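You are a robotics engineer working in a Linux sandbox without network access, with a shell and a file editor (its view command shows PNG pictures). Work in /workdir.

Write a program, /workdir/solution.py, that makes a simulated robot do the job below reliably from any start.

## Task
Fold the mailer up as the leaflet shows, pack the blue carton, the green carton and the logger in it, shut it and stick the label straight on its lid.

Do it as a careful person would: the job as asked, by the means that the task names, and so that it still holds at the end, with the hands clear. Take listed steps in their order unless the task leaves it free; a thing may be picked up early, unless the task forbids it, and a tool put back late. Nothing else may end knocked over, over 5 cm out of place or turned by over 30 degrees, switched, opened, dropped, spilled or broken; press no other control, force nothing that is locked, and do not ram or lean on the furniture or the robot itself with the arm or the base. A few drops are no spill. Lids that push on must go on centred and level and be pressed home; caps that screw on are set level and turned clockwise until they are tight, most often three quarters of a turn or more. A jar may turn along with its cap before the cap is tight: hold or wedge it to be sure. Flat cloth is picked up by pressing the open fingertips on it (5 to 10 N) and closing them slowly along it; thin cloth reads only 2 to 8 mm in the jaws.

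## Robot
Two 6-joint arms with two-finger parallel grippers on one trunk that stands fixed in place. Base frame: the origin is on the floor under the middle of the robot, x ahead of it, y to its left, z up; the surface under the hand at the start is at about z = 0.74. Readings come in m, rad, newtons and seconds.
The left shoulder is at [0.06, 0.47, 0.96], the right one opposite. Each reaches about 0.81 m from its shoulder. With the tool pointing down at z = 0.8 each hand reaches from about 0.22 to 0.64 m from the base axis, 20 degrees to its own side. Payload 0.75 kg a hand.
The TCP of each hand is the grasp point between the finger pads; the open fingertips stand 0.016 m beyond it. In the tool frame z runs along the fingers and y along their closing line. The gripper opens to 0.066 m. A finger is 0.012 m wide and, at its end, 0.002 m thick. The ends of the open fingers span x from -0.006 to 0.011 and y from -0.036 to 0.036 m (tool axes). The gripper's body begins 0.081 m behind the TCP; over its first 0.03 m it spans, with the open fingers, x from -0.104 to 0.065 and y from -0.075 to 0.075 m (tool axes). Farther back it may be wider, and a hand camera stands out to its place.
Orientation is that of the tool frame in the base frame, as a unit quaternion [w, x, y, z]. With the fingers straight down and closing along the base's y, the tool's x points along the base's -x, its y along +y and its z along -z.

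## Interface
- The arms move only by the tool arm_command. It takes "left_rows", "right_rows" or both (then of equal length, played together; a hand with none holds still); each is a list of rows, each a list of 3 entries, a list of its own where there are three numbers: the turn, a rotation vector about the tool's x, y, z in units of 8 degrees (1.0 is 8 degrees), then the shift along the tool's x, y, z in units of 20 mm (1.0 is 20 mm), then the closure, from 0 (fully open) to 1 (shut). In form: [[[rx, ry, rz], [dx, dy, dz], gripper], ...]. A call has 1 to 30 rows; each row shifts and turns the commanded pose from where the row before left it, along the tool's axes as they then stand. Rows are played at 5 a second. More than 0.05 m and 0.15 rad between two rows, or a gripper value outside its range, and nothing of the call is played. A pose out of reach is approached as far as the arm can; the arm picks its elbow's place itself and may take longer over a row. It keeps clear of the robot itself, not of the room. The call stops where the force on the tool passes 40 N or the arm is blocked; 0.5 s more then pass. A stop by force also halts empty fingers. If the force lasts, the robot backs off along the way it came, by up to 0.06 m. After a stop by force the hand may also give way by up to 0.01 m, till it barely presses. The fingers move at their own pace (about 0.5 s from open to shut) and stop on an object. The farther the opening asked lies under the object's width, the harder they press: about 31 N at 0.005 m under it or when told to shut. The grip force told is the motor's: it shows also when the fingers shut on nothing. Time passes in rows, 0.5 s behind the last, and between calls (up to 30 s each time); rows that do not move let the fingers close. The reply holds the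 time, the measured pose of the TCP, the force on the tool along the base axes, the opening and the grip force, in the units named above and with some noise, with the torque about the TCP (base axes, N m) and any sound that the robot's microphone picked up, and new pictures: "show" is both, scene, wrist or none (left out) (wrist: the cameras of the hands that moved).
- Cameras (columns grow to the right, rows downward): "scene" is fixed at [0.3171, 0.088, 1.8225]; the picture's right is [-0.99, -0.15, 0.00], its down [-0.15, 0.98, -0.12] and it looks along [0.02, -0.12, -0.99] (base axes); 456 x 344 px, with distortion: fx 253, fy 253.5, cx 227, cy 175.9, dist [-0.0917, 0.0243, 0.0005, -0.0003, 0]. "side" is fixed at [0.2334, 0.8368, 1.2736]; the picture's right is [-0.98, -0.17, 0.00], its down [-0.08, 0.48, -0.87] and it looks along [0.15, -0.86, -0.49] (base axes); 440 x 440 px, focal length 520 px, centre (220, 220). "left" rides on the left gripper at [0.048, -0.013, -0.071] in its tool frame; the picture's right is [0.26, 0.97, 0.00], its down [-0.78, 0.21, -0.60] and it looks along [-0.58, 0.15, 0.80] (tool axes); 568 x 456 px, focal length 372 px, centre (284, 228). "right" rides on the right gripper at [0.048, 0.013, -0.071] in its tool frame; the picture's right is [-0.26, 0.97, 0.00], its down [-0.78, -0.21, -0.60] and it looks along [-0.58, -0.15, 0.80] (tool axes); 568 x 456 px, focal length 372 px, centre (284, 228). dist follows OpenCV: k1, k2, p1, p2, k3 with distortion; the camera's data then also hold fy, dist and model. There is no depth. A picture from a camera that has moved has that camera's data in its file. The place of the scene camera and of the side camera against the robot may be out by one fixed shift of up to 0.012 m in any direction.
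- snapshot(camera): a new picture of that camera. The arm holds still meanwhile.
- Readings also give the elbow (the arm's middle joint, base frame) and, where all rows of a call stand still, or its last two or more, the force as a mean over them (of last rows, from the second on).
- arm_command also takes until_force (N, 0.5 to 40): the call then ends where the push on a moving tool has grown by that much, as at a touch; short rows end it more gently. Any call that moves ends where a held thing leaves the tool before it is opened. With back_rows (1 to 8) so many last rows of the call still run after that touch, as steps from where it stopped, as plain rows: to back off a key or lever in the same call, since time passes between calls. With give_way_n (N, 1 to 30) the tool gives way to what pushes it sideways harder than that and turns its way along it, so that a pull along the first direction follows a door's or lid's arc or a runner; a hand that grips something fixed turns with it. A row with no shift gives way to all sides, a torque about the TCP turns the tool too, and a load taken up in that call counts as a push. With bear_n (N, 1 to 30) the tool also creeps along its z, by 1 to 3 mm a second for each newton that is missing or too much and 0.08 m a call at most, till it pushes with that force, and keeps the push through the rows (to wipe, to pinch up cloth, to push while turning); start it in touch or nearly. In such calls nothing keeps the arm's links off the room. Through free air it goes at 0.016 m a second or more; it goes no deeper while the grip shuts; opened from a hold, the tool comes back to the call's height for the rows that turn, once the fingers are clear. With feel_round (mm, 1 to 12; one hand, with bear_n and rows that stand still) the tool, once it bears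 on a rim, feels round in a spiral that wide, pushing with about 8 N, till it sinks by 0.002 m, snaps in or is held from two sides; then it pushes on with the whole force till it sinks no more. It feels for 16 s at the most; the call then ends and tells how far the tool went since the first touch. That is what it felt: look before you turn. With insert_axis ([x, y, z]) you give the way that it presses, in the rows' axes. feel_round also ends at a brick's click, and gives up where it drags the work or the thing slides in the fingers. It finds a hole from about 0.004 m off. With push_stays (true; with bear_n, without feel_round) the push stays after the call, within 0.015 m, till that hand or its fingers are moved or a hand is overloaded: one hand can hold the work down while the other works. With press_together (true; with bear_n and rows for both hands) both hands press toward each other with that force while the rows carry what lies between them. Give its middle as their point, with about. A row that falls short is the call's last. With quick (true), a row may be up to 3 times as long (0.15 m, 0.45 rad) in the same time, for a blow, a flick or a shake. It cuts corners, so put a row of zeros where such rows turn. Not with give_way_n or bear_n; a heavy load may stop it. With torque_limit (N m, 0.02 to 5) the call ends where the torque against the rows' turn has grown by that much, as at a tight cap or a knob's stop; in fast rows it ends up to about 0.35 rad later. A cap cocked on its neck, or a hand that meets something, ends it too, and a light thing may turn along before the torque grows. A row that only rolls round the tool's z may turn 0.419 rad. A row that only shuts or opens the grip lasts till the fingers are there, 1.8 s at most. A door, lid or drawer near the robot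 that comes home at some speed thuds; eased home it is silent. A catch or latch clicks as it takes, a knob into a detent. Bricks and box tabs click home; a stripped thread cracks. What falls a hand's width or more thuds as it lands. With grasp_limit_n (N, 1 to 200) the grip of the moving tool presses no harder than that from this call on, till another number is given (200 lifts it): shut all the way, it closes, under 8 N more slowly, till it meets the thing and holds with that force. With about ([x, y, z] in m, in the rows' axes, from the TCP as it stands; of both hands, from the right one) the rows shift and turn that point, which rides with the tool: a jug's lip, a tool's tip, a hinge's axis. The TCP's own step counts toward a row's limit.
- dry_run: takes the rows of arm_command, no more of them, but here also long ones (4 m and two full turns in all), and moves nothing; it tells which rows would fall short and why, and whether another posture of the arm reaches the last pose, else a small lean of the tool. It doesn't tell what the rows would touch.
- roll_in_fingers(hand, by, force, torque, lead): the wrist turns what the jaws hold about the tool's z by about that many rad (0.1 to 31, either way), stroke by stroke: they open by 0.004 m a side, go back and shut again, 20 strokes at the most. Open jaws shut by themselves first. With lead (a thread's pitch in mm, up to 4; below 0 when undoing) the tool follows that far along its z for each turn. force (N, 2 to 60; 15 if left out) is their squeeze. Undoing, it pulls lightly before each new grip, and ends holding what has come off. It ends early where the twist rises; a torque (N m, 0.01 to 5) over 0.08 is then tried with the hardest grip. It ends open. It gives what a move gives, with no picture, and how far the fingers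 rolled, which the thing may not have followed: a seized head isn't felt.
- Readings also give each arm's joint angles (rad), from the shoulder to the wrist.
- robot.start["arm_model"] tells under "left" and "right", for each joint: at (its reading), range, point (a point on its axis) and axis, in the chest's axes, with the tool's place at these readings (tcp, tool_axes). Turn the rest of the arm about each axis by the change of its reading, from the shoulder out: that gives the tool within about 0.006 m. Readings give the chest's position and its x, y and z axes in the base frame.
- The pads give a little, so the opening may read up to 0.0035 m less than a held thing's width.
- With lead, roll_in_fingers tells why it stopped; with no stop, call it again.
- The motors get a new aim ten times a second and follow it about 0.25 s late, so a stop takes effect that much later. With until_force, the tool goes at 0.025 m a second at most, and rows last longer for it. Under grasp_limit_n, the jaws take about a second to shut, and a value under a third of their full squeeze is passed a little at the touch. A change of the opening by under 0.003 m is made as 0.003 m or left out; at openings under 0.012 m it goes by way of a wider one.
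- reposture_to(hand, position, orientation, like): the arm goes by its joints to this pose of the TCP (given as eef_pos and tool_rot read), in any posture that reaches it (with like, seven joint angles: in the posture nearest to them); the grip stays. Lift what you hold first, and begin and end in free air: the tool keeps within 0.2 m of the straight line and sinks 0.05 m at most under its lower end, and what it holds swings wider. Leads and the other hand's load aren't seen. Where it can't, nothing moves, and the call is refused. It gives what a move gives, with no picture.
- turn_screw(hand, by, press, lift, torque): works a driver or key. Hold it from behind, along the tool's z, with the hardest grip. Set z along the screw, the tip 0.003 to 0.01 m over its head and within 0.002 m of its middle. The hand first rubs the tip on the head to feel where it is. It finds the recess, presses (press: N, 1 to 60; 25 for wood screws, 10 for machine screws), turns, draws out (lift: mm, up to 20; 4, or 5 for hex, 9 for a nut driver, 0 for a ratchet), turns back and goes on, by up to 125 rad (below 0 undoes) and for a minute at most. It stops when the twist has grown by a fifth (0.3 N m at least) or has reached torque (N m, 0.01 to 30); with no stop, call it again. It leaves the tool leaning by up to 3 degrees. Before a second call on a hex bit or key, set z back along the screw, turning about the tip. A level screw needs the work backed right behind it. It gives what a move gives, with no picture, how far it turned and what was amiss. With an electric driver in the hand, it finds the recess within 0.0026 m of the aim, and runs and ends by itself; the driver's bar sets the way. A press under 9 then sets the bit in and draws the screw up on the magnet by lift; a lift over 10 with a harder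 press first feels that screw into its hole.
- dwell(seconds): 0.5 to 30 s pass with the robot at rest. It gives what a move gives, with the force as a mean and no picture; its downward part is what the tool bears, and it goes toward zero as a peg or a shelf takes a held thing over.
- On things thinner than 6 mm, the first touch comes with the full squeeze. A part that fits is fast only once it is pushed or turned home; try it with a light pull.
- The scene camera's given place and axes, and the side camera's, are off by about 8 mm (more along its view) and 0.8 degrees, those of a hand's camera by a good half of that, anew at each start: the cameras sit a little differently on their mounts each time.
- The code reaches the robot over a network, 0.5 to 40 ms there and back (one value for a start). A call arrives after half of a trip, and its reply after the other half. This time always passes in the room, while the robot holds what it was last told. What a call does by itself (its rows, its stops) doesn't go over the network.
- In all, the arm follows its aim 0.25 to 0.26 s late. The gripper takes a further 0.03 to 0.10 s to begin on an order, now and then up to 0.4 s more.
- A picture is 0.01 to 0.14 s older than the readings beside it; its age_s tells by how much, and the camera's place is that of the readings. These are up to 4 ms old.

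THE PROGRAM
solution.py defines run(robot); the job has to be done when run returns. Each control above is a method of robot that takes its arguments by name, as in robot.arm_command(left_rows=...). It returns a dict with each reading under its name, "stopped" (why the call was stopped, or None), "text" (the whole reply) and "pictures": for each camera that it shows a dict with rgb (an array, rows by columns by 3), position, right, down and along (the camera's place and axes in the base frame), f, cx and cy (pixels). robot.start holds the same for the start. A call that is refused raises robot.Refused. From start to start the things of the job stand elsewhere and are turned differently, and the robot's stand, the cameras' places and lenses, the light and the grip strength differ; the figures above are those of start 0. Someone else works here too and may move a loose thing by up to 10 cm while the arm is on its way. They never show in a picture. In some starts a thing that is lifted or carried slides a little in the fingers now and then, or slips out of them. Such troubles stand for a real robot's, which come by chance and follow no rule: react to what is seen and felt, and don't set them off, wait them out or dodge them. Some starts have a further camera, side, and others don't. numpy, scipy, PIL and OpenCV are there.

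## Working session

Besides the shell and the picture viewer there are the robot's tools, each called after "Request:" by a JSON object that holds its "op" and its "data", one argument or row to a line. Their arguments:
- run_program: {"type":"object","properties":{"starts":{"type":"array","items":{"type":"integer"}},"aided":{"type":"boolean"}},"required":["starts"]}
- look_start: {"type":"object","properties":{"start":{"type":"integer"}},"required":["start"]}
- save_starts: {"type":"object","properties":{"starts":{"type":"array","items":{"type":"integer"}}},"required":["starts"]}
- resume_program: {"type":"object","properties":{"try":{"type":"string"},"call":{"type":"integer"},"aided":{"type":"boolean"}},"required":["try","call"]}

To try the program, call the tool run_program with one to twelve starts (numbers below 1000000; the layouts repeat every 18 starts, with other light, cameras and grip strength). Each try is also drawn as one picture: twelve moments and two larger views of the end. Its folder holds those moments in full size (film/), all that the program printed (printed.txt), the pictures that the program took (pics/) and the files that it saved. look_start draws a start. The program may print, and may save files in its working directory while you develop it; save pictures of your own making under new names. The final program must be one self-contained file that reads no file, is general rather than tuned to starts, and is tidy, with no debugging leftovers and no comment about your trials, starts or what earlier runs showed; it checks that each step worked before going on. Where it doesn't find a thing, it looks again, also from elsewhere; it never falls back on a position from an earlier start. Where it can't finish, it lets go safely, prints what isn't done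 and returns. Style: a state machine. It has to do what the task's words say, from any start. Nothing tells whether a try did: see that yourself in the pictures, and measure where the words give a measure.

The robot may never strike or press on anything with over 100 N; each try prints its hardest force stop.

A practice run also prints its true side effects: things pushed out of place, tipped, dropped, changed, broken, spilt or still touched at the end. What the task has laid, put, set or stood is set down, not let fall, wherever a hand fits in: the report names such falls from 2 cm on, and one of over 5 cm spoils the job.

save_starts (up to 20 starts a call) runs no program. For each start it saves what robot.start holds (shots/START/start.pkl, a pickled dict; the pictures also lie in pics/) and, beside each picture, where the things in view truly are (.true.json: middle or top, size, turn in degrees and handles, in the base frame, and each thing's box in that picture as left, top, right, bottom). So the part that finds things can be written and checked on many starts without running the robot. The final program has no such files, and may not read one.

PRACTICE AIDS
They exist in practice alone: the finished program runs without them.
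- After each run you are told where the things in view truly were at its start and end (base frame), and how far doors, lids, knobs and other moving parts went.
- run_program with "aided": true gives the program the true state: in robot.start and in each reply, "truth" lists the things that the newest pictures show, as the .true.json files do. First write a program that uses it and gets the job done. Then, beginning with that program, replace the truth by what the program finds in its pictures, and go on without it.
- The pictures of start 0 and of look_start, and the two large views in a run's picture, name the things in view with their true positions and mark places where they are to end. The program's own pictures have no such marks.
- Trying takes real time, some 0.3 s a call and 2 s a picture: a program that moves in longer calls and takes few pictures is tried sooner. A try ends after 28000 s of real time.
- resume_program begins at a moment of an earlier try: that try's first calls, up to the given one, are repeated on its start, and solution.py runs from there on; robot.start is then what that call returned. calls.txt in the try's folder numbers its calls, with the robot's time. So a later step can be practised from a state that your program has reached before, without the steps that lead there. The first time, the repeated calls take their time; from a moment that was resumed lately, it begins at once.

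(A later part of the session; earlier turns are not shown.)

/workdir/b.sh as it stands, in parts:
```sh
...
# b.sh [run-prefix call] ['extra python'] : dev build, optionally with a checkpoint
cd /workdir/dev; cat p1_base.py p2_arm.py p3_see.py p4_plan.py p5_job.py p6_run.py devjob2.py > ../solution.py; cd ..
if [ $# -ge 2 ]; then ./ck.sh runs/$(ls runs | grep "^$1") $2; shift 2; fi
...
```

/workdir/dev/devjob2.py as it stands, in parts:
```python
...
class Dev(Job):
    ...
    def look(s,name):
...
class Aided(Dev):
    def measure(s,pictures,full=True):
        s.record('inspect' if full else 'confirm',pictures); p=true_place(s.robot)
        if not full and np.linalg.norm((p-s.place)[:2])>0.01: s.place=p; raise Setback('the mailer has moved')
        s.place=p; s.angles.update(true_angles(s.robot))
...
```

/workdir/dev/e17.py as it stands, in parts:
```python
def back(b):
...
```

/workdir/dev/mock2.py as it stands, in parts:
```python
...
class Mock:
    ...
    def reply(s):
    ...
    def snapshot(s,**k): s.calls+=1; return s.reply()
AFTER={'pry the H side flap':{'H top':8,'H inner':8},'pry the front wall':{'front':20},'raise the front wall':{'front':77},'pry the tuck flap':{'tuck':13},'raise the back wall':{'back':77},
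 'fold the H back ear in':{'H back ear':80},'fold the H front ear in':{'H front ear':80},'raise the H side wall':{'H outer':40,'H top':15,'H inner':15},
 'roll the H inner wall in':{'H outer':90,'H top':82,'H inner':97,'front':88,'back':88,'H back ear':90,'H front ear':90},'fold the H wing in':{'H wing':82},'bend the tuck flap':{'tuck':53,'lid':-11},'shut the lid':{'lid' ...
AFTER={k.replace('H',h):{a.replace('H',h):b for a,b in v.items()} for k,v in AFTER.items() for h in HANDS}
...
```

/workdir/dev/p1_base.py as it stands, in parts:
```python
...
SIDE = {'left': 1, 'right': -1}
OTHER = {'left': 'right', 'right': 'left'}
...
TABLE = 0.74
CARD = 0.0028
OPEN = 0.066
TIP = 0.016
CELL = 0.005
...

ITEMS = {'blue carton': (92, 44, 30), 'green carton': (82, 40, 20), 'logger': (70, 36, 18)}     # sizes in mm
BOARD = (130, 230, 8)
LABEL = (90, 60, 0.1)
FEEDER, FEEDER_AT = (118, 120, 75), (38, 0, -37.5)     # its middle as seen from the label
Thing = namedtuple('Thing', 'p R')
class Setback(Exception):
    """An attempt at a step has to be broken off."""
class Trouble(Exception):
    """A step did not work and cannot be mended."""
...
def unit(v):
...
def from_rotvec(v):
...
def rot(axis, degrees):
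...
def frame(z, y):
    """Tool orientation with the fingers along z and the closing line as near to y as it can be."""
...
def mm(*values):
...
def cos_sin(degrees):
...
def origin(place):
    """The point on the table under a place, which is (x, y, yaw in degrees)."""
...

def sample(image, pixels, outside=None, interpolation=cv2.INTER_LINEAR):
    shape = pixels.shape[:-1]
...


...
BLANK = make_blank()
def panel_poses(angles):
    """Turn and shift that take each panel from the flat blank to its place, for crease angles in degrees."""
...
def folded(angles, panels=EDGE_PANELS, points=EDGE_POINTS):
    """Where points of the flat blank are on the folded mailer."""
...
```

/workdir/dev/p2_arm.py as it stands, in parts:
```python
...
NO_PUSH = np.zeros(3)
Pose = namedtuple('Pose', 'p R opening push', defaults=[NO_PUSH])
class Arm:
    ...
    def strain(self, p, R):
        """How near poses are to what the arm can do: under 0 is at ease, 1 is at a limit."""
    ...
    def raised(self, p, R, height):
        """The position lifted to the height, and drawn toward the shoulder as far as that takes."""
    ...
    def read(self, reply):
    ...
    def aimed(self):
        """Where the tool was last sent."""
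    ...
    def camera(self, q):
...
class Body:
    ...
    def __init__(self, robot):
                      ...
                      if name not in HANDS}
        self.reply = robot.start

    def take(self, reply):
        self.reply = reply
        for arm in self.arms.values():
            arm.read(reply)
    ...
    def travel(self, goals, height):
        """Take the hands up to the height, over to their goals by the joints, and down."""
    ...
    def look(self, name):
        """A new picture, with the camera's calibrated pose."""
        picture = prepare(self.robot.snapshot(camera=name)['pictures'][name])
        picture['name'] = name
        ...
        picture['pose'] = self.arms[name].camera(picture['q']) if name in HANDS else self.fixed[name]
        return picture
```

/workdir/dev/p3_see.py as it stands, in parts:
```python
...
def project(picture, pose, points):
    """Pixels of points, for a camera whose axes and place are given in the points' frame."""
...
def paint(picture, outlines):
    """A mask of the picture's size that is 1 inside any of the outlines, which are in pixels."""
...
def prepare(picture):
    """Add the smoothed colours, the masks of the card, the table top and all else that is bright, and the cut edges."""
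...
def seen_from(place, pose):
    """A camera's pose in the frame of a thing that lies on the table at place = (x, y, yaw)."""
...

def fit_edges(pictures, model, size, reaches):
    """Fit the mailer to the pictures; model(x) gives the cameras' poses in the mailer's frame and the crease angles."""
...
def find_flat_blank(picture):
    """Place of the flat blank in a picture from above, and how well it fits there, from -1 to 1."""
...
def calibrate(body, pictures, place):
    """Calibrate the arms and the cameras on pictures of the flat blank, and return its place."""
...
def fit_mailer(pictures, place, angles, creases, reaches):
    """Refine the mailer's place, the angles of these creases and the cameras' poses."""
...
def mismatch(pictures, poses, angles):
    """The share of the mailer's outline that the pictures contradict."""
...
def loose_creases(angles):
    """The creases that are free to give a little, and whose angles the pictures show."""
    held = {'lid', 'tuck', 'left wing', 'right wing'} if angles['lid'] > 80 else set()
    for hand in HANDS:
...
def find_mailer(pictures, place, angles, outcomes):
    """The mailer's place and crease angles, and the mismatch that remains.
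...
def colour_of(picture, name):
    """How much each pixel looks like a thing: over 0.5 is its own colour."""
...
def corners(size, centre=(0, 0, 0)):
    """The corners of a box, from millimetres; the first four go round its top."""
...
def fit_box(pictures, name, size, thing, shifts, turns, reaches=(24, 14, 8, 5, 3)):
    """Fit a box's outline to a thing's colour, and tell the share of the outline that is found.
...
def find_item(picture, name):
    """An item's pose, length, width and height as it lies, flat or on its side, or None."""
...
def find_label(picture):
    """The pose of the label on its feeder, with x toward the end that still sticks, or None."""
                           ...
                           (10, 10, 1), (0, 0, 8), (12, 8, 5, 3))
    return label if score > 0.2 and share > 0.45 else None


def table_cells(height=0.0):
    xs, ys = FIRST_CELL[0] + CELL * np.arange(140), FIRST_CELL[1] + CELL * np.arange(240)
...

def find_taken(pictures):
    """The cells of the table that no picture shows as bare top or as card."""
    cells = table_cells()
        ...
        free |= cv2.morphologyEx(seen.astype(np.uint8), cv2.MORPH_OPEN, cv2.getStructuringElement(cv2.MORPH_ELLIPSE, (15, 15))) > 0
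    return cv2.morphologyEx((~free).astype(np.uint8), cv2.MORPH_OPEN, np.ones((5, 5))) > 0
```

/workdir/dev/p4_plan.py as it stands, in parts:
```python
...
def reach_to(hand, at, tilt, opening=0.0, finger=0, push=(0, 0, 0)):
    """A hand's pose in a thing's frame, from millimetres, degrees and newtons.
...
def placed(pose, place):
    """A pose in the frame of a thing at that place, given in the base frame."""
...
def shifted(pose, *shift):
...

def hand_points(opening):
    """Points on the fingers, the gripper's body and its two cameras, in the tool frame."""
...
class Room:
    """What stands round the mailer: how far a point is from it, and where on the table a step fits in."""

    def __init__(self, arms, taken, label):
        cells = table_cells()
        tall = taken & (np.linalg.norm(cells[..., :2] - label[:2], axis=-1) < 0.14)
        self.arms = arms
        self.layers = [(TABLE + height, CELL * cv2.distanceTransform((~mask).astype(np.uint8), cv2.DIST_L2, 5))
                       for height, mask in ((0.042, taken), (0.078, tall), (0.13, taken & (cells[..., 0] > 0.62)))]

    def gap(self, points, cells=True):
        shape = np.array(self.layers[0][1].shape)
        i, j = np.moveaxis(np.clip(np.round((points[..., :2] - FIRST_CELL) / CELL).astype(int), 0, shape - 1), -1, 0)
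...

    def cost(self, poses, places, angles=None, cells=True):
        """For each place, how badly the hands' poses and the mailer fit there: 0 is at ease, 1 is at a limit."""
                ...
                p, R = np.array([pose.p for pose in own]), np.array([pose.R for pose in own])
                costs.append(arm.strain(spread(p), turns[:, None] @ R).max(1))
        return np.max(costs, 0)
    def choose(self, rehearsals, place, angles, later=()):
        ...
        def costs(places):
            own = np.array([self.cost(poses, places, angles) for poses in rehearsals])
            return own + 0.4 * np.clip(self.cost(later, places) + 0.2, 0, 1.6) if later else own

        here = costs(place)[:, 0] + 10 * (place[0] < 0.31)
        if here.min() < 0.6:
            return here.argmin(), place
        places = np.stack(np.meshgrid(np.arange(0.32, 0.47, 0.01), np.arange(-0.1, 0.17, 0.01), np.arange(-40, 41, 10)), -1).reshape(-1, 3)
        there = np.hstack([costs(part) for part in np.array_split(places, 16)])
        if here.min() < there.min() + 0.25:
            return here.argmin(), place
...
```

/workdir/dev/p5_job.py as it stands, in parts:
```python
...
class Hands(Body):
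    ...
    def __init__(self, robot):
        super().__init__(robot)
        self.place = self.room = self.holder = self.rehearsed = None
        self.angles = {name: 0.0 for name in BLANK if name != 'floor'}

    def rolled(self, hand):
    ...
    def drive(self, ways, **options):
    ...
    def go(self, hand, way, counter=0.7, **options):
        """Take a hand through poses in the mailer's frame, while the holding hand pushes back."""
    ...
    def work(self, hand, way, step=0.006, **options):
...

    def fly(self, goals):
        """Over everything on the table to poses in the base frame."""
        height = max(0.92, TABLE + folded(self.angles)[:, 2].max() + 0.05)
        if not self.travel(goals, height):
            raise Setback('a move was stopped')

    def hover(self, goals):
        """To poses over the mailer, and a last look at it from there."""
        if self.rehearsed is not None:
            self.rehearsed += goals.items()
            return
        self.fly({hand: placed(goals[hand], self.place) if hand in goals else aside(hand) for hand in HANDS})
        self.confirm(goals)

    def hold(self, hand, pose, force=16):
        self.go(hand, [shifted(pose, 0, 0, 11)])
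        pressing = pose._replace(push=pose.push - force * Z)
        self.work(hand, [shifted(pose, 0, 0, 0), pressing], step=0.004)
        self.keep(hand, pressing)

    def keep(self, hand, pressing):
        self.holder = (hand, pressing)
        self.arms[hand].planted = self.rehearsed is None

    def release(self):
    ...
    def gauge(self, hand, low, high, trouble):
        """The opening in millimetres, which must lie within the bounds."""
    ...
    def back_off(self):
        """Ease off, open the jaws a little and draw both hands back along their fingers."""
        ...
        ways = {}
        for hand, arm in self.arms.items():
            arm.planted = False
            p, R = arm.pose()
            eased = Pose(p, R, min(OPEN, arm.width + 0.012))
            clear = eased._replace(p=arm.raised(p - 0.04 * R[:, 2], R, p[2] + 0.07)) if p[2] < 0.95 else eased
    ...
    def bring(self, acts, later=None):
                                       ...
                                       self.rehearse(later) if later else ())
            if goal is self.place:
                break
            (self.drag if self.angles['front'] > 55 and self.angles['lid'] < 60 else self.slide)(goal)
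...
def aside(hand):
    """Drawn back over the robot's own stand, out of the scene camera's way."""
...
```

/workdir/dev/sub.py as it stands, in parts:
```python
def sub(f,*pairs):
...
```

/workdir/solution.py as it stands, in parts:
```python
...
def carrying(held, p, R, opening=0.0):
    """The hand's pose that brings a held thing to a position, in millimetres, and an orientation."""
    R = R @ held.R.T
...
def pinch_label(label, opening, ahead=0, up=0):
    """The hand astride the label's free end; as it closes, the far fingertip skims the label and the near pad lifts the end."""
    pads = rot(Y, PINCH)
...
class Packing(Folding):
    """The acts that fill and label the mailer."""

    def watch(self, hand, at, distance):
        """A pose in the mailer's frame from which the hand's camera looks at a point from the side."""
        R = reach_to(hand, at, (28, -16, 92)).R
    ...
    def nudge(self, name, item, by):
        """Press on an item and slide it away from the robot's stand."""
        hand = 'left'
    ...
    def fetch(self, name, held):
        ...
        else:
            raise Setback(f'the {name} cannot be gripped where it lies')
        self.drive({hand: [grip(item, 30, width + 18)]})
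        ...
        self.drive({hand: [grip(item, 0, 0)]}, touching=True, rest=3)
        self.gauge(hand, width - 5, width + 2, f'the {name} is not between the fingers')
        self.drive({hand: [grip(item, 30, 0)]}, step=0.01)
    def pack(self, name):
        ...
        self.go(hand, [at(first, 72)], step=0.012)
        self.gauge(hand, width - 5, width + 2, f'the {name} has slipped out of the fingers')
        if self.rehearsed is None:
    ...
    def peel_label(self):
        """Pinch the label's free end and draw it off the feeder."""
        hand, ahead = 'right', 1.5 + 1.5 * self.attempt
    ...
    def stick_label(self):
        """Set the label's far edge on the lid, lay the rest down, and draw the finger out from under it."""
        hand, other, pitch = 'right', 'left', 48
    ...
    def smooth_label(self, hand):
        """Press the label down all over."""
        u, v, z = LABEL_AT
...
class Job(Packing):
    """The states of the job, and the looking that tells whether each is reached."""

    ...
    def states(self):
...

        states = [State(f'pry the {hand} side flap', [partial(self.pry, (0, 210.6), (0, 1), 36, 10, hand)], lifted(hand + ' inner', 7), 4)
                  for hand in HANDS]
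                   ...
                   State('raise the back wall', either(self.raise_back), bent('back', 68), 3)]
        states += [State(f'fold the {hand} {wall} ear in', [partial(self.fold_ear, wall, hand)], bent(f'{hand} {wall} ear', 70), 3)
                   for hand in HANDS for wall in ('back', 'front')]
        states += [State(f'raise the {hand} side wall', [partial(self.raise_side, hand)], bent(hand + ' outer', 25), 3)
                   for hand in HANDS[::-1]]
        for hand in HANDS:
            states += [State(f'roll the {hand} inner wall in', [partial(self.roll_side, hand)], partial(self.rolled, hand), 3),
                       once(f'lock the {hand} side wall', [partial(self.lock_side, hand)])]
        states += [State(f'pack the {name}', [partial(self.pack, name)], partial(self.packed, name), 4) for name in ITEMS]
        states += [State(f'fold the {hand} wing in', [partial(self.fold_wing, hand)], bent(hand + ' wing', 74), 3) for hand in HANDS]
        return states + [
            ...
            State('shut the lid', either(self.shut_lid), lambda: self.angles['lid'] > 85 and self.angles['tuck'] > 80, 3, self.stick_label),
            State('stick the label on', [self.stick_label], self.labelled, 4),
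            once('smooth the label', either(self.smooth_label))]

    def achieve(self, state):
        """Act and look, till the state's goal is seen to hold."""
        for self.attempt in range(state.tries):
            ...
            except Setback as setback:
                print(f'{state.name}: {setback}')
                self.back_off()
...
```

```bash
cd /workdir/dev; cp p4_plan.py p4_v3.py; cp p5_job.py p5_v3.py; cp p6_run.py p6_v3.py; cp devjob2.py devjob2_v3.py; cat > /tmp/e.py <<'EOF'
exec(open('/workdir/dev/sub.py').read())
# ---- sounds
sub('p2_arm.py','''        self.reply = robot.start

    def take(self, reply):
        self.reply = reply
''','''        self.reply, self.clicks = robot.start, 0

    def listen(self, reply):
        self.clicks += sum(line.count('click') for line in reply.get('text', '').splitlines() if line.startswith('heard'))
        return reply

    def take(self, reply):
        self.reply = self.listen(reply)
''',"prepare(self.robot.snapshot(camera=name)['pictures'][name])","prepare(self.listen(self.robot.snapshot(camera=name))['pictures'][name])")
# ---- room
between('p4_plan.py',"    def __init__(self, arms, taken, label):","    def gap(",'''    def __init__(self, arms, taken, label):
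        cells = table_cells()
        local = np.abs((cells - label.p) @ label.R - mm(*FEEDER_AT))[..., :2]
        feeder = (local < mm(*FEEDER[:2]) / 2).all(-1) | (np.abs((cells - label.p) @ label.R)[..., :2] < mm(*LABEL[:2]) / 2 + 0.006).all(-1)
        self.arms = arms
        self.layers = [(TABLE + height, CELL * cv2.distanceTransform((~mask).astype(np.uint8), cv2.DIST_L2, 5))
                       for height, mask in ((0.042, taken), (0.08, feeder), (0.13, taken & (cells[..., 0] > 0.62)))]

''')
between('p4_plan.py',"    def cost(self","        for hand, arm in self.arms.items():",'''    def crowding(self, points, places):
        """For each place, how near points in the mailer's frame come to other things: 0 is at ease, 1 is at a limit."""
        return (0.018 - self.gap(spread(points, places)).min(1, initial=1)) / 0.014

    def cost(self, poses, places):
        """For each place of the mailer, how badly the hands' poses fit there."""
        places = np.atleast_2d(places)
        points = np.vstack([hand_points(pose.opening) @ pose.R.T + pose.p for _, pose in poses])
        points = points[points[:, 2] < 0.15]
        points = points[np.unique(np.round(points / 0.008), axis=0, return_index=True)[1]]
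        costs = [np.full(len(places), -0.4), self.crowding(points, places) + 0.1]
''')
sub('p4_plan.py',"                costs.append(arm.strain(spread(p), turns[:, None] @ R).max(1))","                costs.append(arm.strain(spread(p, places), yaw_turns(places)[:, None] @ R).max(1))",
"def hand_points(",'''def yaw_turns(places):
    return Rotation.from_rotvec(np.radians(places[:, 2:]) * Z).as_matrix()


def spread(points, places):
    """Points in a thing's frame, given in the base frame for each of many places."""
    return points @ yaw_turns(places).transpose(0, 2, 1) + (places * [1, 1, 0] + TABLE * Z)[:, None]


def hand_points(''',
'''            own = np.array([self.cost(poses, places, angles) for poses in rehearsals])
''','''            own = np.maximum([self.cost(poses, places) for poses in rehearsals], self.crowding(card, places))
''','''        here = costs(place)[:, 0] + 10 * (place[0] < 0.31)
''','''        card = folded(angles)[::3]
        here = costs(place[None])[:, 0] + 10 * (place[0] < 0.31)
''','''        there = np.hstack([costs(part) for part in np.array_split(places, 16)])
''','''        passing = np.max([self.crowding(card, place + (places - place) * t) for t in (0.2, 0.4, 0.6, 0.8)], 0)
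        there = np.hstack([costs(part) for part in np.array_split(places, 16)])
        there += 3 * np.maximum(0, passing - max(0.7, self.crowding(card, place[None])[0]))
''')
# ---- hands
sub('p5_job.py',"        self.place = self.room = self.holder = self.rehearsed = None\n","        self.place = self.room = self.holder = self.rehearsed = None\n        self.loads = {}     # for a hand that carries something, the pose in which it took it\n")
between('p5_job.py',"    def fly(self","    def hold(self",'''    def fly(self, goals):
        """Over everything on the table to poses in the base frame."""
        height = max(0.92, TABLE + folded(self.angles)[:, 2].max() + 0.05)
        if not self.travel({hand: goal._replace(opening=0.0) if hand in self.loads else goal for hand, goal in goals.items()}, height):
            raise Setback('a move was stopped')

    def hover(self, goals):
        """To poses over the mailer, and a last look at it from there."""
        def arrive():
            self.fly({hand: placed(goals[hand], self.place) if hand in goals else aside(hand) for hand in HANDS})

        if self.rehearsed is not None:
            self.rehearsed += goals.items()
            return
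        arrive()
        if not self.confirm(goals):
            before = self.place
            self.inspect()
            if apart(before, self.place) > 0.012:
                raise Setback('the mailer has moved')
            arrive()

''')
sub('p5_job.py',"eased = Pose(p, R, min(OPEN, arm.width + 0.012))","eased = Pose(p, R, 0.0 if hand in self.loads else min(OPEN, arm.width + 0.012))",
"            if goal is self.place:\n","            if goal is self.place or self.loads:\n")
sub('p1_base.py',"def sample(image",'''def apart(a, b):
    """How far the mailer's walls move between two places."""
    return np.hypot(*(a - b)[:2]) + 0.1 * np.radians(abs(a[2] - b[2]))


def sample(image''')
sub('p3_see.py',"def table_cells(",'''def shows_inside(pictures, place, name):
    """Whether an item's colour shows through the mailer's open top."""
    rim = corners((105, 176, 0), (0, 0, 57))[:4]
    return sum((colour_of(picture, name) * paint(picture, [project(picture, seen_from(place, picture['pose']), rim)])).sum()
               for picture in pictures) > 150


def table_cells(''')
EOF
python3 /tmp/e.py; cat > p6_run.py <<'EOF'
# ---------------------------------------------------------------- packing and labelling

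BERTHS = {'blue carton': 1, 'green carton': -1, 'logger': 0}     # left, right and between them
LABEL_AT = (1.3, -20, 57)
STIFF, BITE, PINCH = 30, 12.5, 74      # the label's end that stays straight, how much of it the pads take, and their pitch
STATIONS = ((0.38, 0.35), (0.3, 0.46), (0.5, 0.42), (0.48, 0.18), (0.3, 0.18))     # where a hand's camera searches its side


def relative(thing, to):
    return Thing((thing.p - to.p) @ to.R, to.R.T @ thing.R)


def absolute(thing, to):
    return Thing(to.p + to.R @ thing.p, to.R @ thing.R)


def carrying(held, p, R, opening=0.0):
    """The hand's pose that brings a held thing to a position, in millimetres, and an orientation."""
    R = R @ held.R.T
    return Pose(mm(*p) - R @ held.p, R, opening / 1000)


def item_grip(size):
    """Where an item sits in the hand that takes it by its long sides, leaning back."""
    depth = 9 if size[2] < 19 else 11 if size[2] < 25 else 13
    return relative(Thing(np.zeros(3), np.eye(3)), reach_to('left', (0, 0, size[2] / 2 - depth), (0, 15, 180)))


def pinch_label(label, opening, ahead=0, up=0):
    """The hand astride the label's free end; as it closes, the far fingertip skims the label and the near pad lifts the end."""
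    pads = rot(Y, PINCH)
    R = frame(pads @ X, -pads @ Z)
    past = np.hypot(opening, BITE) - STIFF
    c, s = cos_sin(PINCH - np.degrees(np.arctan2(opening, BITE)) if past < 0 else 0)
    far = mm(min(5, STIFF - LABEL[0] / 2 + past * c) + ahead, 0, 1.5 - past * s + up)
    return Pose(label.p + label.R @ (far - R @ mm(2.3, -opening / 2, TIP * 1000)), label.R @ R, opening / 1000)


class Packing(Folding):
    """The acts that fill and label the mailer."""

    def __init__(self, robot):
        super().__init__(robot)
        self.things, self.sizes, self.label_at = {}, dict(ITEMS), None

    def aim_camera(self, hand, target, distance, tilt):
        arm = self.arms[hand]
        R = reach_to(hand, (0, 0, 0), tilt).R
        p = target - R @ (arm.mount[0] @ unit([0, -0.2, 1]) * distance + arm.mount[1])
        return Pose(arm.raised(p, R, 0.86), R, OPEN)

    def watch(self, hand, at, distance):
        """A pose in the mailer's frame from which the hand's camera looks at a point from the side."""
        R = reach_to(hand, at, (28, -16, 92)).R
        mount = self.arms[hand].mount
        return Pose(mm(*at) - R @ (mount[0] @ unit([0, -0.25, 1]) * distance + mount[1]), R, OPEN)

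    def spot(self, name, picture):
        """Note where the label or an item lies, if the picture shows it."""
        found = find_label(picture) if name == 'label' else find_item(picture, name)
        if found:
            self.things[name], self.sizes[name] = found
        return bool(found)

    def search(self, name, hand):
        """Look for a thing where it was last seen, then all over this hand's side of the table, then over the other."""
        stations = [(hand, self.things[name].p)] if name in self.things else []
        stations += [(side, np.array([x, SIDE[side] * y, TABLE + 0.04])) for side in (hand, OTHER[hand]) for x, y in STATIONS]
        for side, target in stations:
            self.fly({side: self.aim_camera(side, target, 0.33, (-5, 0, 65)), OTHER[side]: aside(OTHER[side])})
            if self.spot(name, self.look(side)):
                return
        raise Trouble(f'the {name} is nowhere to be seen')

    def nudge(self, name, by):
        """Press on an item and slide it away from the robot's stand."""
        hand, item = 'left', self.things[name]
        tools = [rot(Y, 8) @ frame(-Z, way) for way in (Y, -Y)]
        R = min(tools, key=lambda R: self.arms[hand].strain(item.p, R))

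        def top(ahead, lift, push=NO_PUSH):
            return Pose(item.p + ahead * X + mm(0, 0, self.sizes[name][2] / 2 + lift) - R @ mm(2.3, 0, TIP * 1000), R, 0.02, push)

        self.fly({hand: top(0, 70)})
        self.drive({hand: [top(0, 10)]}, step=0.012)
        self.drive({hand: [top(0, 0), top(0, 0, -7 * Z), top(by, 0, 3 * X - 7 * Z), top(by, 0), top(by, 70)]}, step=0.004, touching=True)
        self.things[name] = item._replace(p=item.p + by * X)

    def fetch(self, name):
        """Hover over an item till it is seen to lie where it was expected, then grip it and lift it."""
        hand = 'left'

        def grips(lift, opening):
            item = self.things[name]
            return [carrying(item_grip(self.sizes[name]), 1000 * item.p + lift * Z, item.R @ rot(Z, half), opening) for half in (0, 180)]

        def cramped(pose):
            return 0.008 - self.room.gap(hand_points(pose.opening) @ pose.R.T + pose.p, False).min()

        def grip(lift, opening):
            return min(grips(lift, opening), key=lambda pose: np.linalg.norm(pose.R - chosen.R))

        for _ in range(6):
            chosen = min(grips(0, 60), key=lambda pose: max(0, self.arms[hand].strain(pose.p, pose.R)) + 20 * max(0, cramped(pose)))
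            self.fly({hand: grip(85, 66), OTHER[hand]: aside(OTHER[hand])})
            if not self.spot(name, self.look(hand)):
                self.search(name, hand)
            elif np.linalg.norm(grip(0, 60).p - chosen.p) < 0.012 and np.linalg.norm(grip(0, 60).R - chosen.R) < 0.3:
                if cramped(grip(0, 60)) <= 0:
                    break
                self.nudge(name, cramped(grip(0, 60)) + 0.012)
        else:
            raise Setback(f'the {name} cannot be gripped where it lies')
        width = self.sizes[name][1]
        self.drive({hand: [grip(30, width + 18)]})
        self.drive({hand: [grip(0, width + 18)]}, step=0.006)
        self.drive({hand: [grip(0, 0)]}, touching=True, rest=3)
        self.gauge(hand, width - 5, width + 2, f'the {name} is not between the fingers')
        self.loads[hand] = grip(0, 0)
        self.drive({hand: [grip(30, 0)]}, step=0.01)

    def sight_held(self, hand, name, held, cameras, shifts, turns):
        """Where a carried thing sits in the hand."""
        tool = Thing(*self.arms[hand].pose())
        thing, share = fit_box([self.look(camera) for camera in cameras], name, self.sizes[name], absolute(held, tool), shifts, turns)
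        if share < 0.3:
            raise Setback(f'the {name} is not seen in the fingers')
        return relative(thing, tool)

    def pack(self, name):
        """Carry an item over and lower it to the floor; by a side wall the hand leans in, to keep its finger off the wall."""
        hand, side = 'left', BERTHS[name]
        if self.rehearsed is None:
            if self.arms[hand].width < 0.02:
                self.loads.pop(hand, None)
            if hand not in self.loads:
                self.fetch(name)
        _, width, height = self.sizes[name]
        held, R = item_grip(self.sizes[name]), rot(X, 12 * side)

        def at(lift, opening=0, u=1):
            return carrying(held, np.array([u, 33 * side or -2.5, CARD * 1000 + lift]) + R @ [0, side * width / 2, height / 2], R, opening)

        self.hover({hand: at(95, u=-20), 'right': self.watch('right', (0, -20, 40), 0.38)})
        self.go(hand, [at(72)], step=0.012)
        self.gauge(hand, width - 5, width + 2, f'the {name} has slipped out of the fingers')
        if self.rehearsed is None:
            held = self.sight_held(hand, name, held, [hand], (10, 1, 6), (0.5, 8, 1))
        self.go(hand, [at(66), at(36)], step=0.008)
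        for lift in (22, 10, 0):
            self.work(hand, [at(lift)], step=0.003, rest=1)
            if self.rehearsed is None and self.arms[hand].pose()[0][2] > self.arms[hand].aimed()[0][2] + 0.006:
                lift += 5
                break
        self.work(hand, [at(lift), at(lift, width + 6)], rest=3)
        if self.rehearsed is None:
            del self.loads[hand]
        self.go(hand, [at(lift + 25, width + 6)], step=0.008)
        self.go(hand, [at(60, width + 6, -4), at(105, width + 6, -22)])

    def peel_label(self):
        """Pinch the label's free end and draw it off the feeder."""
        hand, ahead = 'right', 1.5 + 1.5 * self.attempt

        def pinch(opening, ahead, up=0):
            return pinch_label(self.things['label'], opening, ahead, up)

        for _ in range(4):
            before = self.things['label']
            self.fly({hand: pinch(66, 0, 85), OTHER[hand]: aside(OTHER[hand])})
            if not self.spot('label', self.look(hand)):
                self.search('label', hand)
            elif np.linalg.norm(self.things['label'].p - before.p) < 0.012:
                break
        else:
            raise Setback('the label is not seen from close by')
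        self.drive({hand: [pinch(66, 0, 45)]}, step=0.012)
        self.spot('label', self.look(hand))
        self.drive({hand: [pinch(66, ahead, 12), pinch(66, ahead, 6), pinch(66, ahead)]}, step=0.008)
        self.drive({hand: [pinch(opening, ahead) for opening in range(60, -1, -4)]}, touching=True, rest=4)
        self.loads[hand] = pinch(0, 0)
        self.drive({hand: [pinch(0, 0, up) for up in (10, 25, 50, 105)]}, step=0.006, touching=True)

    def stick_label(self):
        """Set the label's far edge on the lid, lay the rest down, and draw the finger out from under it."""
        hand, other, pitch = 'right', 'left', 48
        (u, v, z), half, limp = LABEL_AT, LABEL[0] / 2, LABEL[0] - STIFF
        tool = frame(rot(Y, pitch) @ X, -Z)
        hanging = tool.T @ rot(Y, pitch + 5)
        held = Thing(mm(2.3, 0, TIP * 1000 + STIFF - BITE - 6) + hanging @ mm(half - STIFF, 0, 0), hanging)

        def edge(lift, ahead=0, opening=0):
            slope = rot(Y, np.degrees(np.arcsin(-(tool @ held.R)[2, 0])))
            at = np.array([u + half + ahead, v, z + lift]) - half * slope @ X - opening / 2 * tool[:, 1]
            return carrying(held, at, slope, opening)

        def laid(height, back=0, opening=0):
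            c, s = cos_sin(pitch + 6)
            return edge(height - limp * s, limp * c - np.sqrt((limp - 0.6) ** 2 - height ** 2) - back, opening)

        def press(lift):
            return reach_to(other, (u + 28, v, z + 1 + lift), (42, -18, 60), 0)

        if self.rehearsed is None and hand not in self.loads:
            self.peel_label()
        self.hover({hand: edge(30), other: self.watch(other, (u + 20, v, z + 15), 0.27)})
        for lift in (12, 5):
            if self.rehearsed is None:
                load = self.loads.pop(hand)
                held = self.sight_held(hand, 'label', held, [other], (6, 3, 1.5), (1.5, 2, 3))
                self.loads[hand] = load
            self.go(hand, [edge(lift)], step=0.006)
        self.work(hand, [edge(0)] + [laid(height) for height in (42, 34, 25, 16, 8, 1)], step=0.002)
        if self.rehearsed is None:
            del self.loads[hand]
        self.go(other, [press(60)])
        self.hold(other, press(0), 8)
        self.work(hand, [laid(1, 0, 14)], rest=2)
        self.work(hand, [laid(0, 28, 14)], step=0.003)
        self.go(hand, [shifted(laid(0, 33, 14), 0, 0, 50)])
        self.release()

    def smooth_label(self, hand):
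        """Press the label down all over."""
        u, v, _ = self.label_at

        def dab(across, opening, lift, force=0):
            at = (u, SIDE[hand] * (v + across), LABEL_AT[2] + 1.5 + lift)
            return reach_to(hand, at, (22, 0, 90), opening, 0, (0, 0, -force))

        self.hover({hand: dab(0, 12, 60)})
        for across, opening in ((0, 12), (0, 64), (-19, 64), (-19, 12), (19, 12), (19, 64)):
            self.go(hand, [dab(across, opening, 8)], rest=1)
            self.work(hand, [dab(across, opening, *row) for row in ((0, 0), (0, 7), (0, 7), (0, 0), (8, 0))], step=0.004)
        self.go(hand, [dab(19, 64, 60)])
        self.smoothed = self.rehearsed is None

    def put_back(self):
        """Set whatever a hand carries down where it was taken."""
        for hand, pose in list(self.loads.items()):
            self.fly({hand: shifted(pose, 0, 0, 60)})
            self.drive({hand: [shifted(pose, 0, 0, 2)]}, step=0.006, touching=True)
            opened = shifted(pose, 0, 0, 2)._replace(opening=min(OPEN, self.arms[hand].width + 0.016))
            del self.loads[hand]
            self.drive({hand: [opened] * 3 + [shifted(opened, 0, 0, 70)]}, step=0.012, touching=True)


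# ---------------------------------------------------------------- the job

State = namedtuple('State', 'name acts done outcomes tries later', defaults=[[{}], 4, None])
SURVEY = ((60, 90, 0.30, (0, 0, 0)), (30, 110, 0.24, (10, -20, -35)), (70, 60, 0.30, (18, -8, 80)),
          (40, 60, 0.25, (45, -25, 0)), (20, 100, 0.24, (5, -20, 115)))


class Job(Packing):
    """The states of the job, and the looking that tells whether each is reached."""

    def __init__(self, robot):
        super().__init__(robot)
        self.attempt, self.pictures, self.smoothed = 0, [], False

    def find_blank(self):
        """Look for the flat blank from above, with the hands drawn back, or else spread wide."""
        for goal in (aside, lambda hand: shifted(aside(hand), 100, 300 * SIDE[hand], 0)):
            self.fly({hand: goal(hand) for hand in HANDS})
            picture = self.look('scene')
            place, score = find_flat_blank(picture)
            if score > 0.5:
                return place, picture
        raise Setback('the flat mailer is not to be seen')

    def calibrate_on_blank(self):
        """Calibrate the arms and the cameras on pictures of the blank, and return these."""
        place, picture = self.find_blank()
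        pictures = [picture] + [self.look(name) for name in self.fixed if name != 'scene']
        for hand in HANDS:
            for u, v, distance, tilt in SURVEY:
                target = placed(reach_to(hand, (u, v, -16), (0, 0, 0)), place).p
                self.fly({hand: self.aim_camera(hand, target, distance + 0.02 * self.attempt, tilt)})
                pictures.append(self.look(hand))
            self.fly({hand: aside(hand)})
        if apart(place, self.find_blank()[0]) > 0.012:
            raise Setback('the mailer has moved')
        self.place = calibrate(self, pictures, place)
        self.pictures = pictures + [dict(prepare(self.robot.start['pictures'][name]), name=name) for name in self.fixed]
        for picture in self.pictures:
            picture['pose'] = self.fixed.get(picture['name']) or self.arms[picture['name']].camera(picture['q'])

    def survey(self):
        """Find the mailer, the items and the label, and map what stands on the table."""
        if self.place is None:
            self.calibrate_on_blank()
        for name in (*ITEMS, 'label'):
            if not self.spot(name, self.last_picture):
                self.search(name, 'right' if name == 'label' else 'left')
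        self.room = Room(self.arms, find_taken(self.pictures, self.things['green carton']), self.things['label'])

    def inspect(self, outcomes=({},)):
        """Measure the mailer's place and creases; where the pictures do not bear the result out, look again from elsewhere."""
        for distance, tilt in ((0.36, (11, 5, 65)), (0.44, (0, 0, 40)), (0.42, (5, -8, 100))):
            targets = {hand: reach_to(hand, (20, 70 if self.angles[hand + ' outer'] < 60 else 25, 20), (0, 0, 0)) for hand in HANDS}
            self.fly({hand: self.aim_camera(hand, placed(targets[hand], self.place).p, distance, tilt) for hand in HANDS})
            self.pictures = [self.look(name) for name in (*HANDS, 'scene')]
            place, angles, wrong = find_mailer(self.pictures, self.place, self.angles, outcomes)
            moved, self.place = apart(place, self.place), place
            if wrong < 0.2 and moved < 0.05:
                self.angles = angles
                return
        raise Trouble('the mailer does not look as it should')

    def confirm(self, hands):
        """Whether the mailer seems to lie where it was last seen."""
        pictures = [self.look(name) for name in (*hands, 'scene')[:2]]
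        place, _, poses = fit_mailer(pictures, self.place, self.angles, [], (20, 12, 6, 3))
        return apart(place, self.place) < 0.006 and mismatch(pictures, poses, self.angles) < 0.3

    def edge_height(self, name):
        R, t = panel_poses(self.angles)[name]
        return 1000 * (BLANK[name][3] @ R.T + t)[:, 2].max() - CARD * 500

    def packed(self, name):
        return not self.loads and shows_inside(self.pictures[:2], self.place, name)

    def labelled(self):
        """Whether the label lies on the lid, straight and within its edges."""
        mailer = Thing(origin(self.place), rot(Z, self.place[2]))
        label, share = fit_box(self.pictures[:2], 'label', LABEL, absolute(Thing(mm(*LABEL_AT), np.eye(3)), mailer), (10, 10, 1), (0, 0, 6))
        label = relative(label, mailer)
        self.label_at = 1000 * label.p
        return share > 0.45 and abs(label.R[1, 0]) < 0.14 and abs(label.p[0]) < 0.015

    def states(self):
        def bend(title, acts, name, least, expected):
            """The more often a crease has been worked, the less is asked of it."""
            outcomes = [{name: angle} for angle in (expected, *range(0, 118 if expected > 78 else 93, 6))]
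            return State(title, acts, lambda: self.angles[name] >= least - 2 * self.attempt * (least > 20), outcomes)

        def pry(title, acts, name):
            return bend(title, acts, name, 0, 15)._replace(done=lambda: self.edge_height(name) >= (11 if name == 'front' else 7), tries=5)

        def either(act, *arguments):
            return [partial(act, *arguments, hand) for hand in HANDS]

        def roll(hand, locks):
            upright = {'front': 88, 'back': 86, hand + ' outer': 90, hand + ' top': 84, hand + ' inner': 96,
                       **{f'{side} {wall} ear': 90 if side == hand or locks > 2 else 104 for side in HANDS for wall in ('front', 'back')}}
            sprung = [{hand + ' outer': a, hand + ' top': b, hand + ' inner': b} for a in range(30, 91, 10) for b in range(0, 76, 7)]
            return [State(f'roll the {hand} inner wall in', [partial(self.roll_side, hand)], partial(self.rolled, hand), [upright] + sprung),
                    State(f'lock the {hand} side wall', [partial(self.lock_side, hand)], lambda: self.clicks >= locks or self.attempt > 2)]

        bent = [{'tuck': 52, 'lid': -10}] + [{'lid': a, 'tuck': b} for a in range(-24, 25, 8) for b in range(10, 91, 10)]
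        shut = [{'lid': 90, 'tuck': 88, 'left wing': 89, 'right wing': 89}]
        shut += [{'lid': a, 'tuck': b} for a in range(-20, 76, 7) for b in (55, 70, 85)]
        return [
            State('survey the table', [self.survey], lambda: self.room is not None),
            *(pry(f'pry the {hand} side flap', [partial(self.pry, (0, 210.6), (0, 1), 36, 10, hand)], hand + ' inner') for hand in HANDS),
            pry('pry the front wall', either(self.pry, (-108.8, 75), (-1, 0), 38, 10), 'front'),
            bend('raise the front wall', either(self.raise_front), 'front', 68, 76),
            pry('pry the tuck flap', either(self.pry, (263, 40), (1, 0), 32, 11), 'tuck'),
            bend('raise the back wall', either(self.raise_back), 'back', 68, 77),
            *(bend(f'fold the {hand} {wall} ear in', [partial(self.fold_ear, wall, hand)], f'{hand} {wall} ear', 70, 79)
              for hand in HANDS for wall in ('back', 'front')),
            *(bend(f'raise the {hand} side wall', [partial(self.raise_side, hand)], hand + ' outer', 28, 43) for hand in HANDS[::-1]),
            *roll('left', 2), *roll('right', 4),
            *(State(f'pack the {name}', [partial(self.pack, name)], partial(self.packed, name), tries=5) for name in ITEMS),
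            *(bend(f'fold the {hand} wing in', [partial(self.fold_wing, hand)], hand + ' wing', 76, 85) for hand in HANDS),
            bend('bend the tuck flap', either(self.fold_tuck), 'tuck', 42, 52)._replace(outcomes=bent),
            State('shut the lid', either(self.shut_lid), lambda: self.angles['lid'] > 85, shut, later=self.stick_label),
            State('stick the label on', [self.stick_label], self.labelled, tries=5),
            State('smooth the label', either(self.smooth_label), lambda: self.labelled() and self.smoothed, tries=2)]

    def achieve(self, state):
        """Act and look, till the state's goal is seen to hold."""
        self.attempt = 0
        while not state.done():
            if self.attempt == state.tries:
                raise Trouble(f'it did not work in {state.tries} attempts')
            outcomes = [{}, *state.outcomes]
            try:
                (self.bring(state.acts, state.later) if self.room else state.acts[0])()
                outcomes = state.outcomes
            except Setback as setback:
                print(f'{state.name}: {setback}')
                self.back_off()
            if self.room:
                self.inspect(outcomes)
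            self.attempt += 1

    def work_through(self):
        """Go through the states in order; return the names of those that are not done."""
        states = self.states()
        for k, state in enumerate(states):
            try:
                self.achieve(state)
            except (Trouble, Setback, self.robot.Refused) as trouble:
                print(f'could not {state.name}: {trouble}')
                return [state.name for state in states[k:]]
        return []

    def finish(self):
        """Let go of everything and draw the hands back."""
        for step in (self.back_off, self.put_back, lambda: self.fly({hand: aside(hand) for hand in HANDS})):
            try:
                step()
            except (Setback, self.robot.Refused) as trouble:
                print(f'while drawing back: {trouble}')


EOF
cat > p7_main.py <<'EOF'
def run(robot):
    job = Job(robot)
    undone = job.work_through()
    job.finish()
    print('not done: ' + '; '.join(undone) if undone else 'the mailer is folded, packed, shut and labelled')
EOF
cat > /tmp/e.py <<'EOF'
exec(open('/workdir/dev/sub.py').read())
sub('p3_see.py',"    return label if score > 0.2 and share > 0.45 else None","    return (label, LABEL) if score > 0.2 and share > 0.45 else None",
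'def find_taken(pictures):\n    """The cells of the table that no picture shows as bare top or as card."""','def find_taken(pictures, middle):\n    """The cells of the table that no picture shows as bare top or as card, and those of the board round the middle item."""',
"    return cv2.morphologyEx((~free).astype(np.uint8), cv2.MORPH_OPEN, np.ones((5, 5))) > 0","    board = (np.abs((cells - middle.p) @ middle.R)[..., :2] < mm(*BOARD[:2]) / 2).all(-1)\n    return board | (cv2.morphologyEx((~free).astype(np.uint8), cv2.MORPH_OPEN, np.ones((5, 5))) > 0)")
sub('p2_arm.py',"        return picture\n","        self.last_picture = picture\n        return picture\n","self.reply, self.clicks = robot.start, 0","self.reply, self.clicks, self.last_picture = robot.start, 0, None")
EOF
python3 /tmp/e.py; cat ds.py; cat mock2.py
```

```text
"""dataset helpers"""
import glob, json, pickle, os, sys
import numpy as np, cv2
from PIL import Image
D=os.path.dirname(os.path.abspath(__file__))
def load_parts(g,parts=('p1_base','p2_arm','p3_see','p4_plan','p5_job','p6_run')):
    for p in parts: exec(compile(open(f'{D}/{p}.py').read(),p,'exec'),g)
def start_of(n): return pickle.load(open(f'{D}/../shots/{n%18}/start.pkl','rb'))
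def shots(run):
    fs=sorted(glob.glob(f'{D}/../runs/{run}/pics/*.png'),key=lambda f:int(os.path.basename(f).split('_')[0]))
    return [f for f in fs if not os.path.basename(f).startswith('000')]
def picture(f):
    d=json.load(open(f[:-4]+'.json')); d['rgb']=np.array(Image.open(f).convert('RGB')); d['name']=f[:-4].split('_')[-1]; d['file']=f; return d
def log(run): return pickle.load(open(f'{D}/../runs/{run}/log.pkl','rb'))
"""kinematic dry run of the whole job over the saved starts"""
import runpy,pickle,sys,copy,numpy as np,io,contextlib,os,json,glob,time
os.chdir('/tmp'); G=runpy.run_path('/workdir/solution.py'); g=G['run'].__globals__; globals().update({k:v for k,v in g.items() if not k.startswith('__')})
class Refused(Exception): pass
class Mock:
    Refused=Refused
    def __init__(s,n):
        s.start=pickle.load(open(f'/workdir/shots/{n}/start.pkl','rb')); s.calls=0; s.rows=0; s.worst={}
        s.start['truth']=[t for f in glob.glob(f'/workdir/shots/{n}/pics/*.true.json') for t in json.load(open(f))['things']]
    def bind(s,b):
        s.b=b; s.arms=copy.deepcopy(b.arms); s.cmd={h:a.chain(a.command)[:2] for h,a in s.arms.items()}; s.w={h:a.width for h,a in s.arms.items()}
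    def reply(s):
        r=dict(stopped=None,text='',pictures=s.start['pictures'])
        for h,a in s.arms.items():
            p,R=a.chain(a.q)[:2]; x,y,z,w=Rotation.from_matrix(R).as_quat()
            r.update({h+'_eef_pos':p,h+'_tool_rot':[w,x,y,z],h+'_joint angles':np.insert(a.q,2,0),h+'_gripper_width':s.w[h],h+'_wrist_force':np.zeros(3),h+'_moment':np.zeros(3),h+'_gripper_force':0})
        return r
    def arm_command(s,**k):
        s.calls+=1; n=len(k.get('left_rows') or k.get('right_rows'))
        for i in range(n):
            for h,a in s.arms.items():
                if not k.get(h+'_rows'): continue
                r,d,c=k[h+'_rows'][i]; r=np.radians(8)*np.array(r); d=0.02*np.array(d)
                if np.linalg.norm(d)>0.05 or np.linalg.norm(r)>0.15: raise Refused(f'row {i} {h} {np.linalg.norm(d)} {np.linalg.norm(r)}')
                p,R=s.cmd[h]; s.cmd[h]=(p+R@d,R@from_rotvec(r)); q,miss=a.solve(*s.cmd[h],a.q); a.q=q-a.softness(q)[0]; s.w[h]=0.066*(1-c)
                if miss>0.001: s.worst[s.b.state,h,'miss']=round(miss,3)
                if abs(q[4])<0.22 or abs(q[3])>2.9 or abs(q[5])>2.95 or q[4]>2.15: s.worst[s.b.state,h]=np.round(q,2)
            P={h:hand_points(s.w[h])@a.chain(a.q)[1].T+a.chain(a.q)[0] for h,a in s.arms.items()}
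            d=np.linalg.norm(P['left'][:,None]-P['right'],axis=2).min()
            if d<0.02: s.worst[s.b.state,'hands']=min(round(d,3),s.worst.get((s.b.state,'hands'),1))
            if s.b.room:
                for h in P:
                    d=s.b.room.gap(P[h],not s.b.state.startswith(('pack','stick'))).min()
                    if d<0.006: s.worst[s.b.state,h,'room']=min(round(d,3),s.worst.get((s.b.state,h,'room'),1))
        s.rows+=n; return s.reply()
    def dwell(s,**k): s.calls+=1; return s.reply()
    def snapshot(s,**k): s.calls+=1; return s.reply()
AFTER={'pry the H side flap':{'H top':8,'H inner':8},'pry the front wall':{'front':20},'raise the front wall':{'front':77},'pry the tuck flap':{'tuck':13},'raise the back wall':{'back':77},
 'fold the H back ear in':{'H back ear':80},'fold the H front ear in':{'H front ear':80},'raise the H side wall':{'H outer':40,'H top':15,'H inner':15},
 'roll the H inner wall in':{'H outer':90,'H top':82,'H inner':97,'front':88,'back':88,'H back ear':90,'H front ear':90},'fold the H wing in':{'H wing':82},'bend the tuck flap':{'tuck':53,'lid':-11},'shut the lid':{'lid':91,'tuck':88,'left wing':89,'right wing':89}}
AFTER={k.replace('H',h):{a.replace('H',h):b for a,b in v.items()} for k,v in AFTER.items() for h in HANDS}
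class M(Aided):
    def look(s,name): return {}
    def measure(s,*a): pass
    def tell(s): pass
    def gauge(s,hand,low,high,t): return (low+high)/2
    def sight_held(s,name,held): return held
    def sight_held_label(s,held): return held
    def slide(s,goal): print(' s:'+s.state.replace('the ','')[:14],np.round(goal*[100,100,1]).astype(int),end=''); Job.slide(s,goal)
    def drag(s,goal): print(' d:'+s.state.replace('the ','')[:16],np.round(goal*[100,100,1]).astype(int),end=''); Job.drag(s,goal)
for n in map(int,sys.argv[1:]):
    m=Mock(n); j=M(Spy(m)); m.bind(j); j.state='survey'; T=j.robot.truth; j.place=true_place(j.robot); print('start',n,j.place*[1000,1000,1]); t0=time.time()
    if any(k not in T for k in (*ITEMS,'label')): print('  truth incomplete'); continue
    cells=table_cells(); taken=cells[...,0]>0.68
    for th,c,half in ((true_thing(j.robot,'green carton'),(0,0),(0.065,0.115)),(true_thing(j.robot,'label'),(0.038,0),(0.065,0.065)),(true_thing(j.robot,'label'),(0,0),(0.045,0.03))):
        taken|=(np.abs(((cells-th.p)@th.R)[...,:2]-c)<half).all(-1)
    j.fly({h:aside(h) for h in HANDS})
    for h in HANDS:
        for u,v,d,tilt in SURVEY: j.fly({h:j.aim_camera(h,placed(reach_to(h,(u,v,-16),(0,0,0)),j.place).p,d,tilt)})
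        j.fly({h:aside(h)})
    j.find_label(); j.room=Room(j.arms,taken,np.array(T['label']['centre'])); j.inspect()
    for st in j.states():
        j.state=st.name
        try:
            act=Job.bring(j,st.acts,st.later); c=j.room.cost(j.rehearse(act),j.place,j.angles)[0]
            if c>0.7: print('   cost',st.name,round(c,2))
            act(); j.angles.update(AFTER.get(st.name,{})); j.inspect()
        except (Setback,Refused) as e: print('   !!',st.name,e); j.holder=None; j.rehearsed=None; j.angles.update(AFTER.get(st.name,{}))
    print('  ',m.calls,'calls',m.rows,'rows','%.0f s'%(time.time()-t0)); [print('   near limit',k,v) for k,v in m.worst.items()]
```

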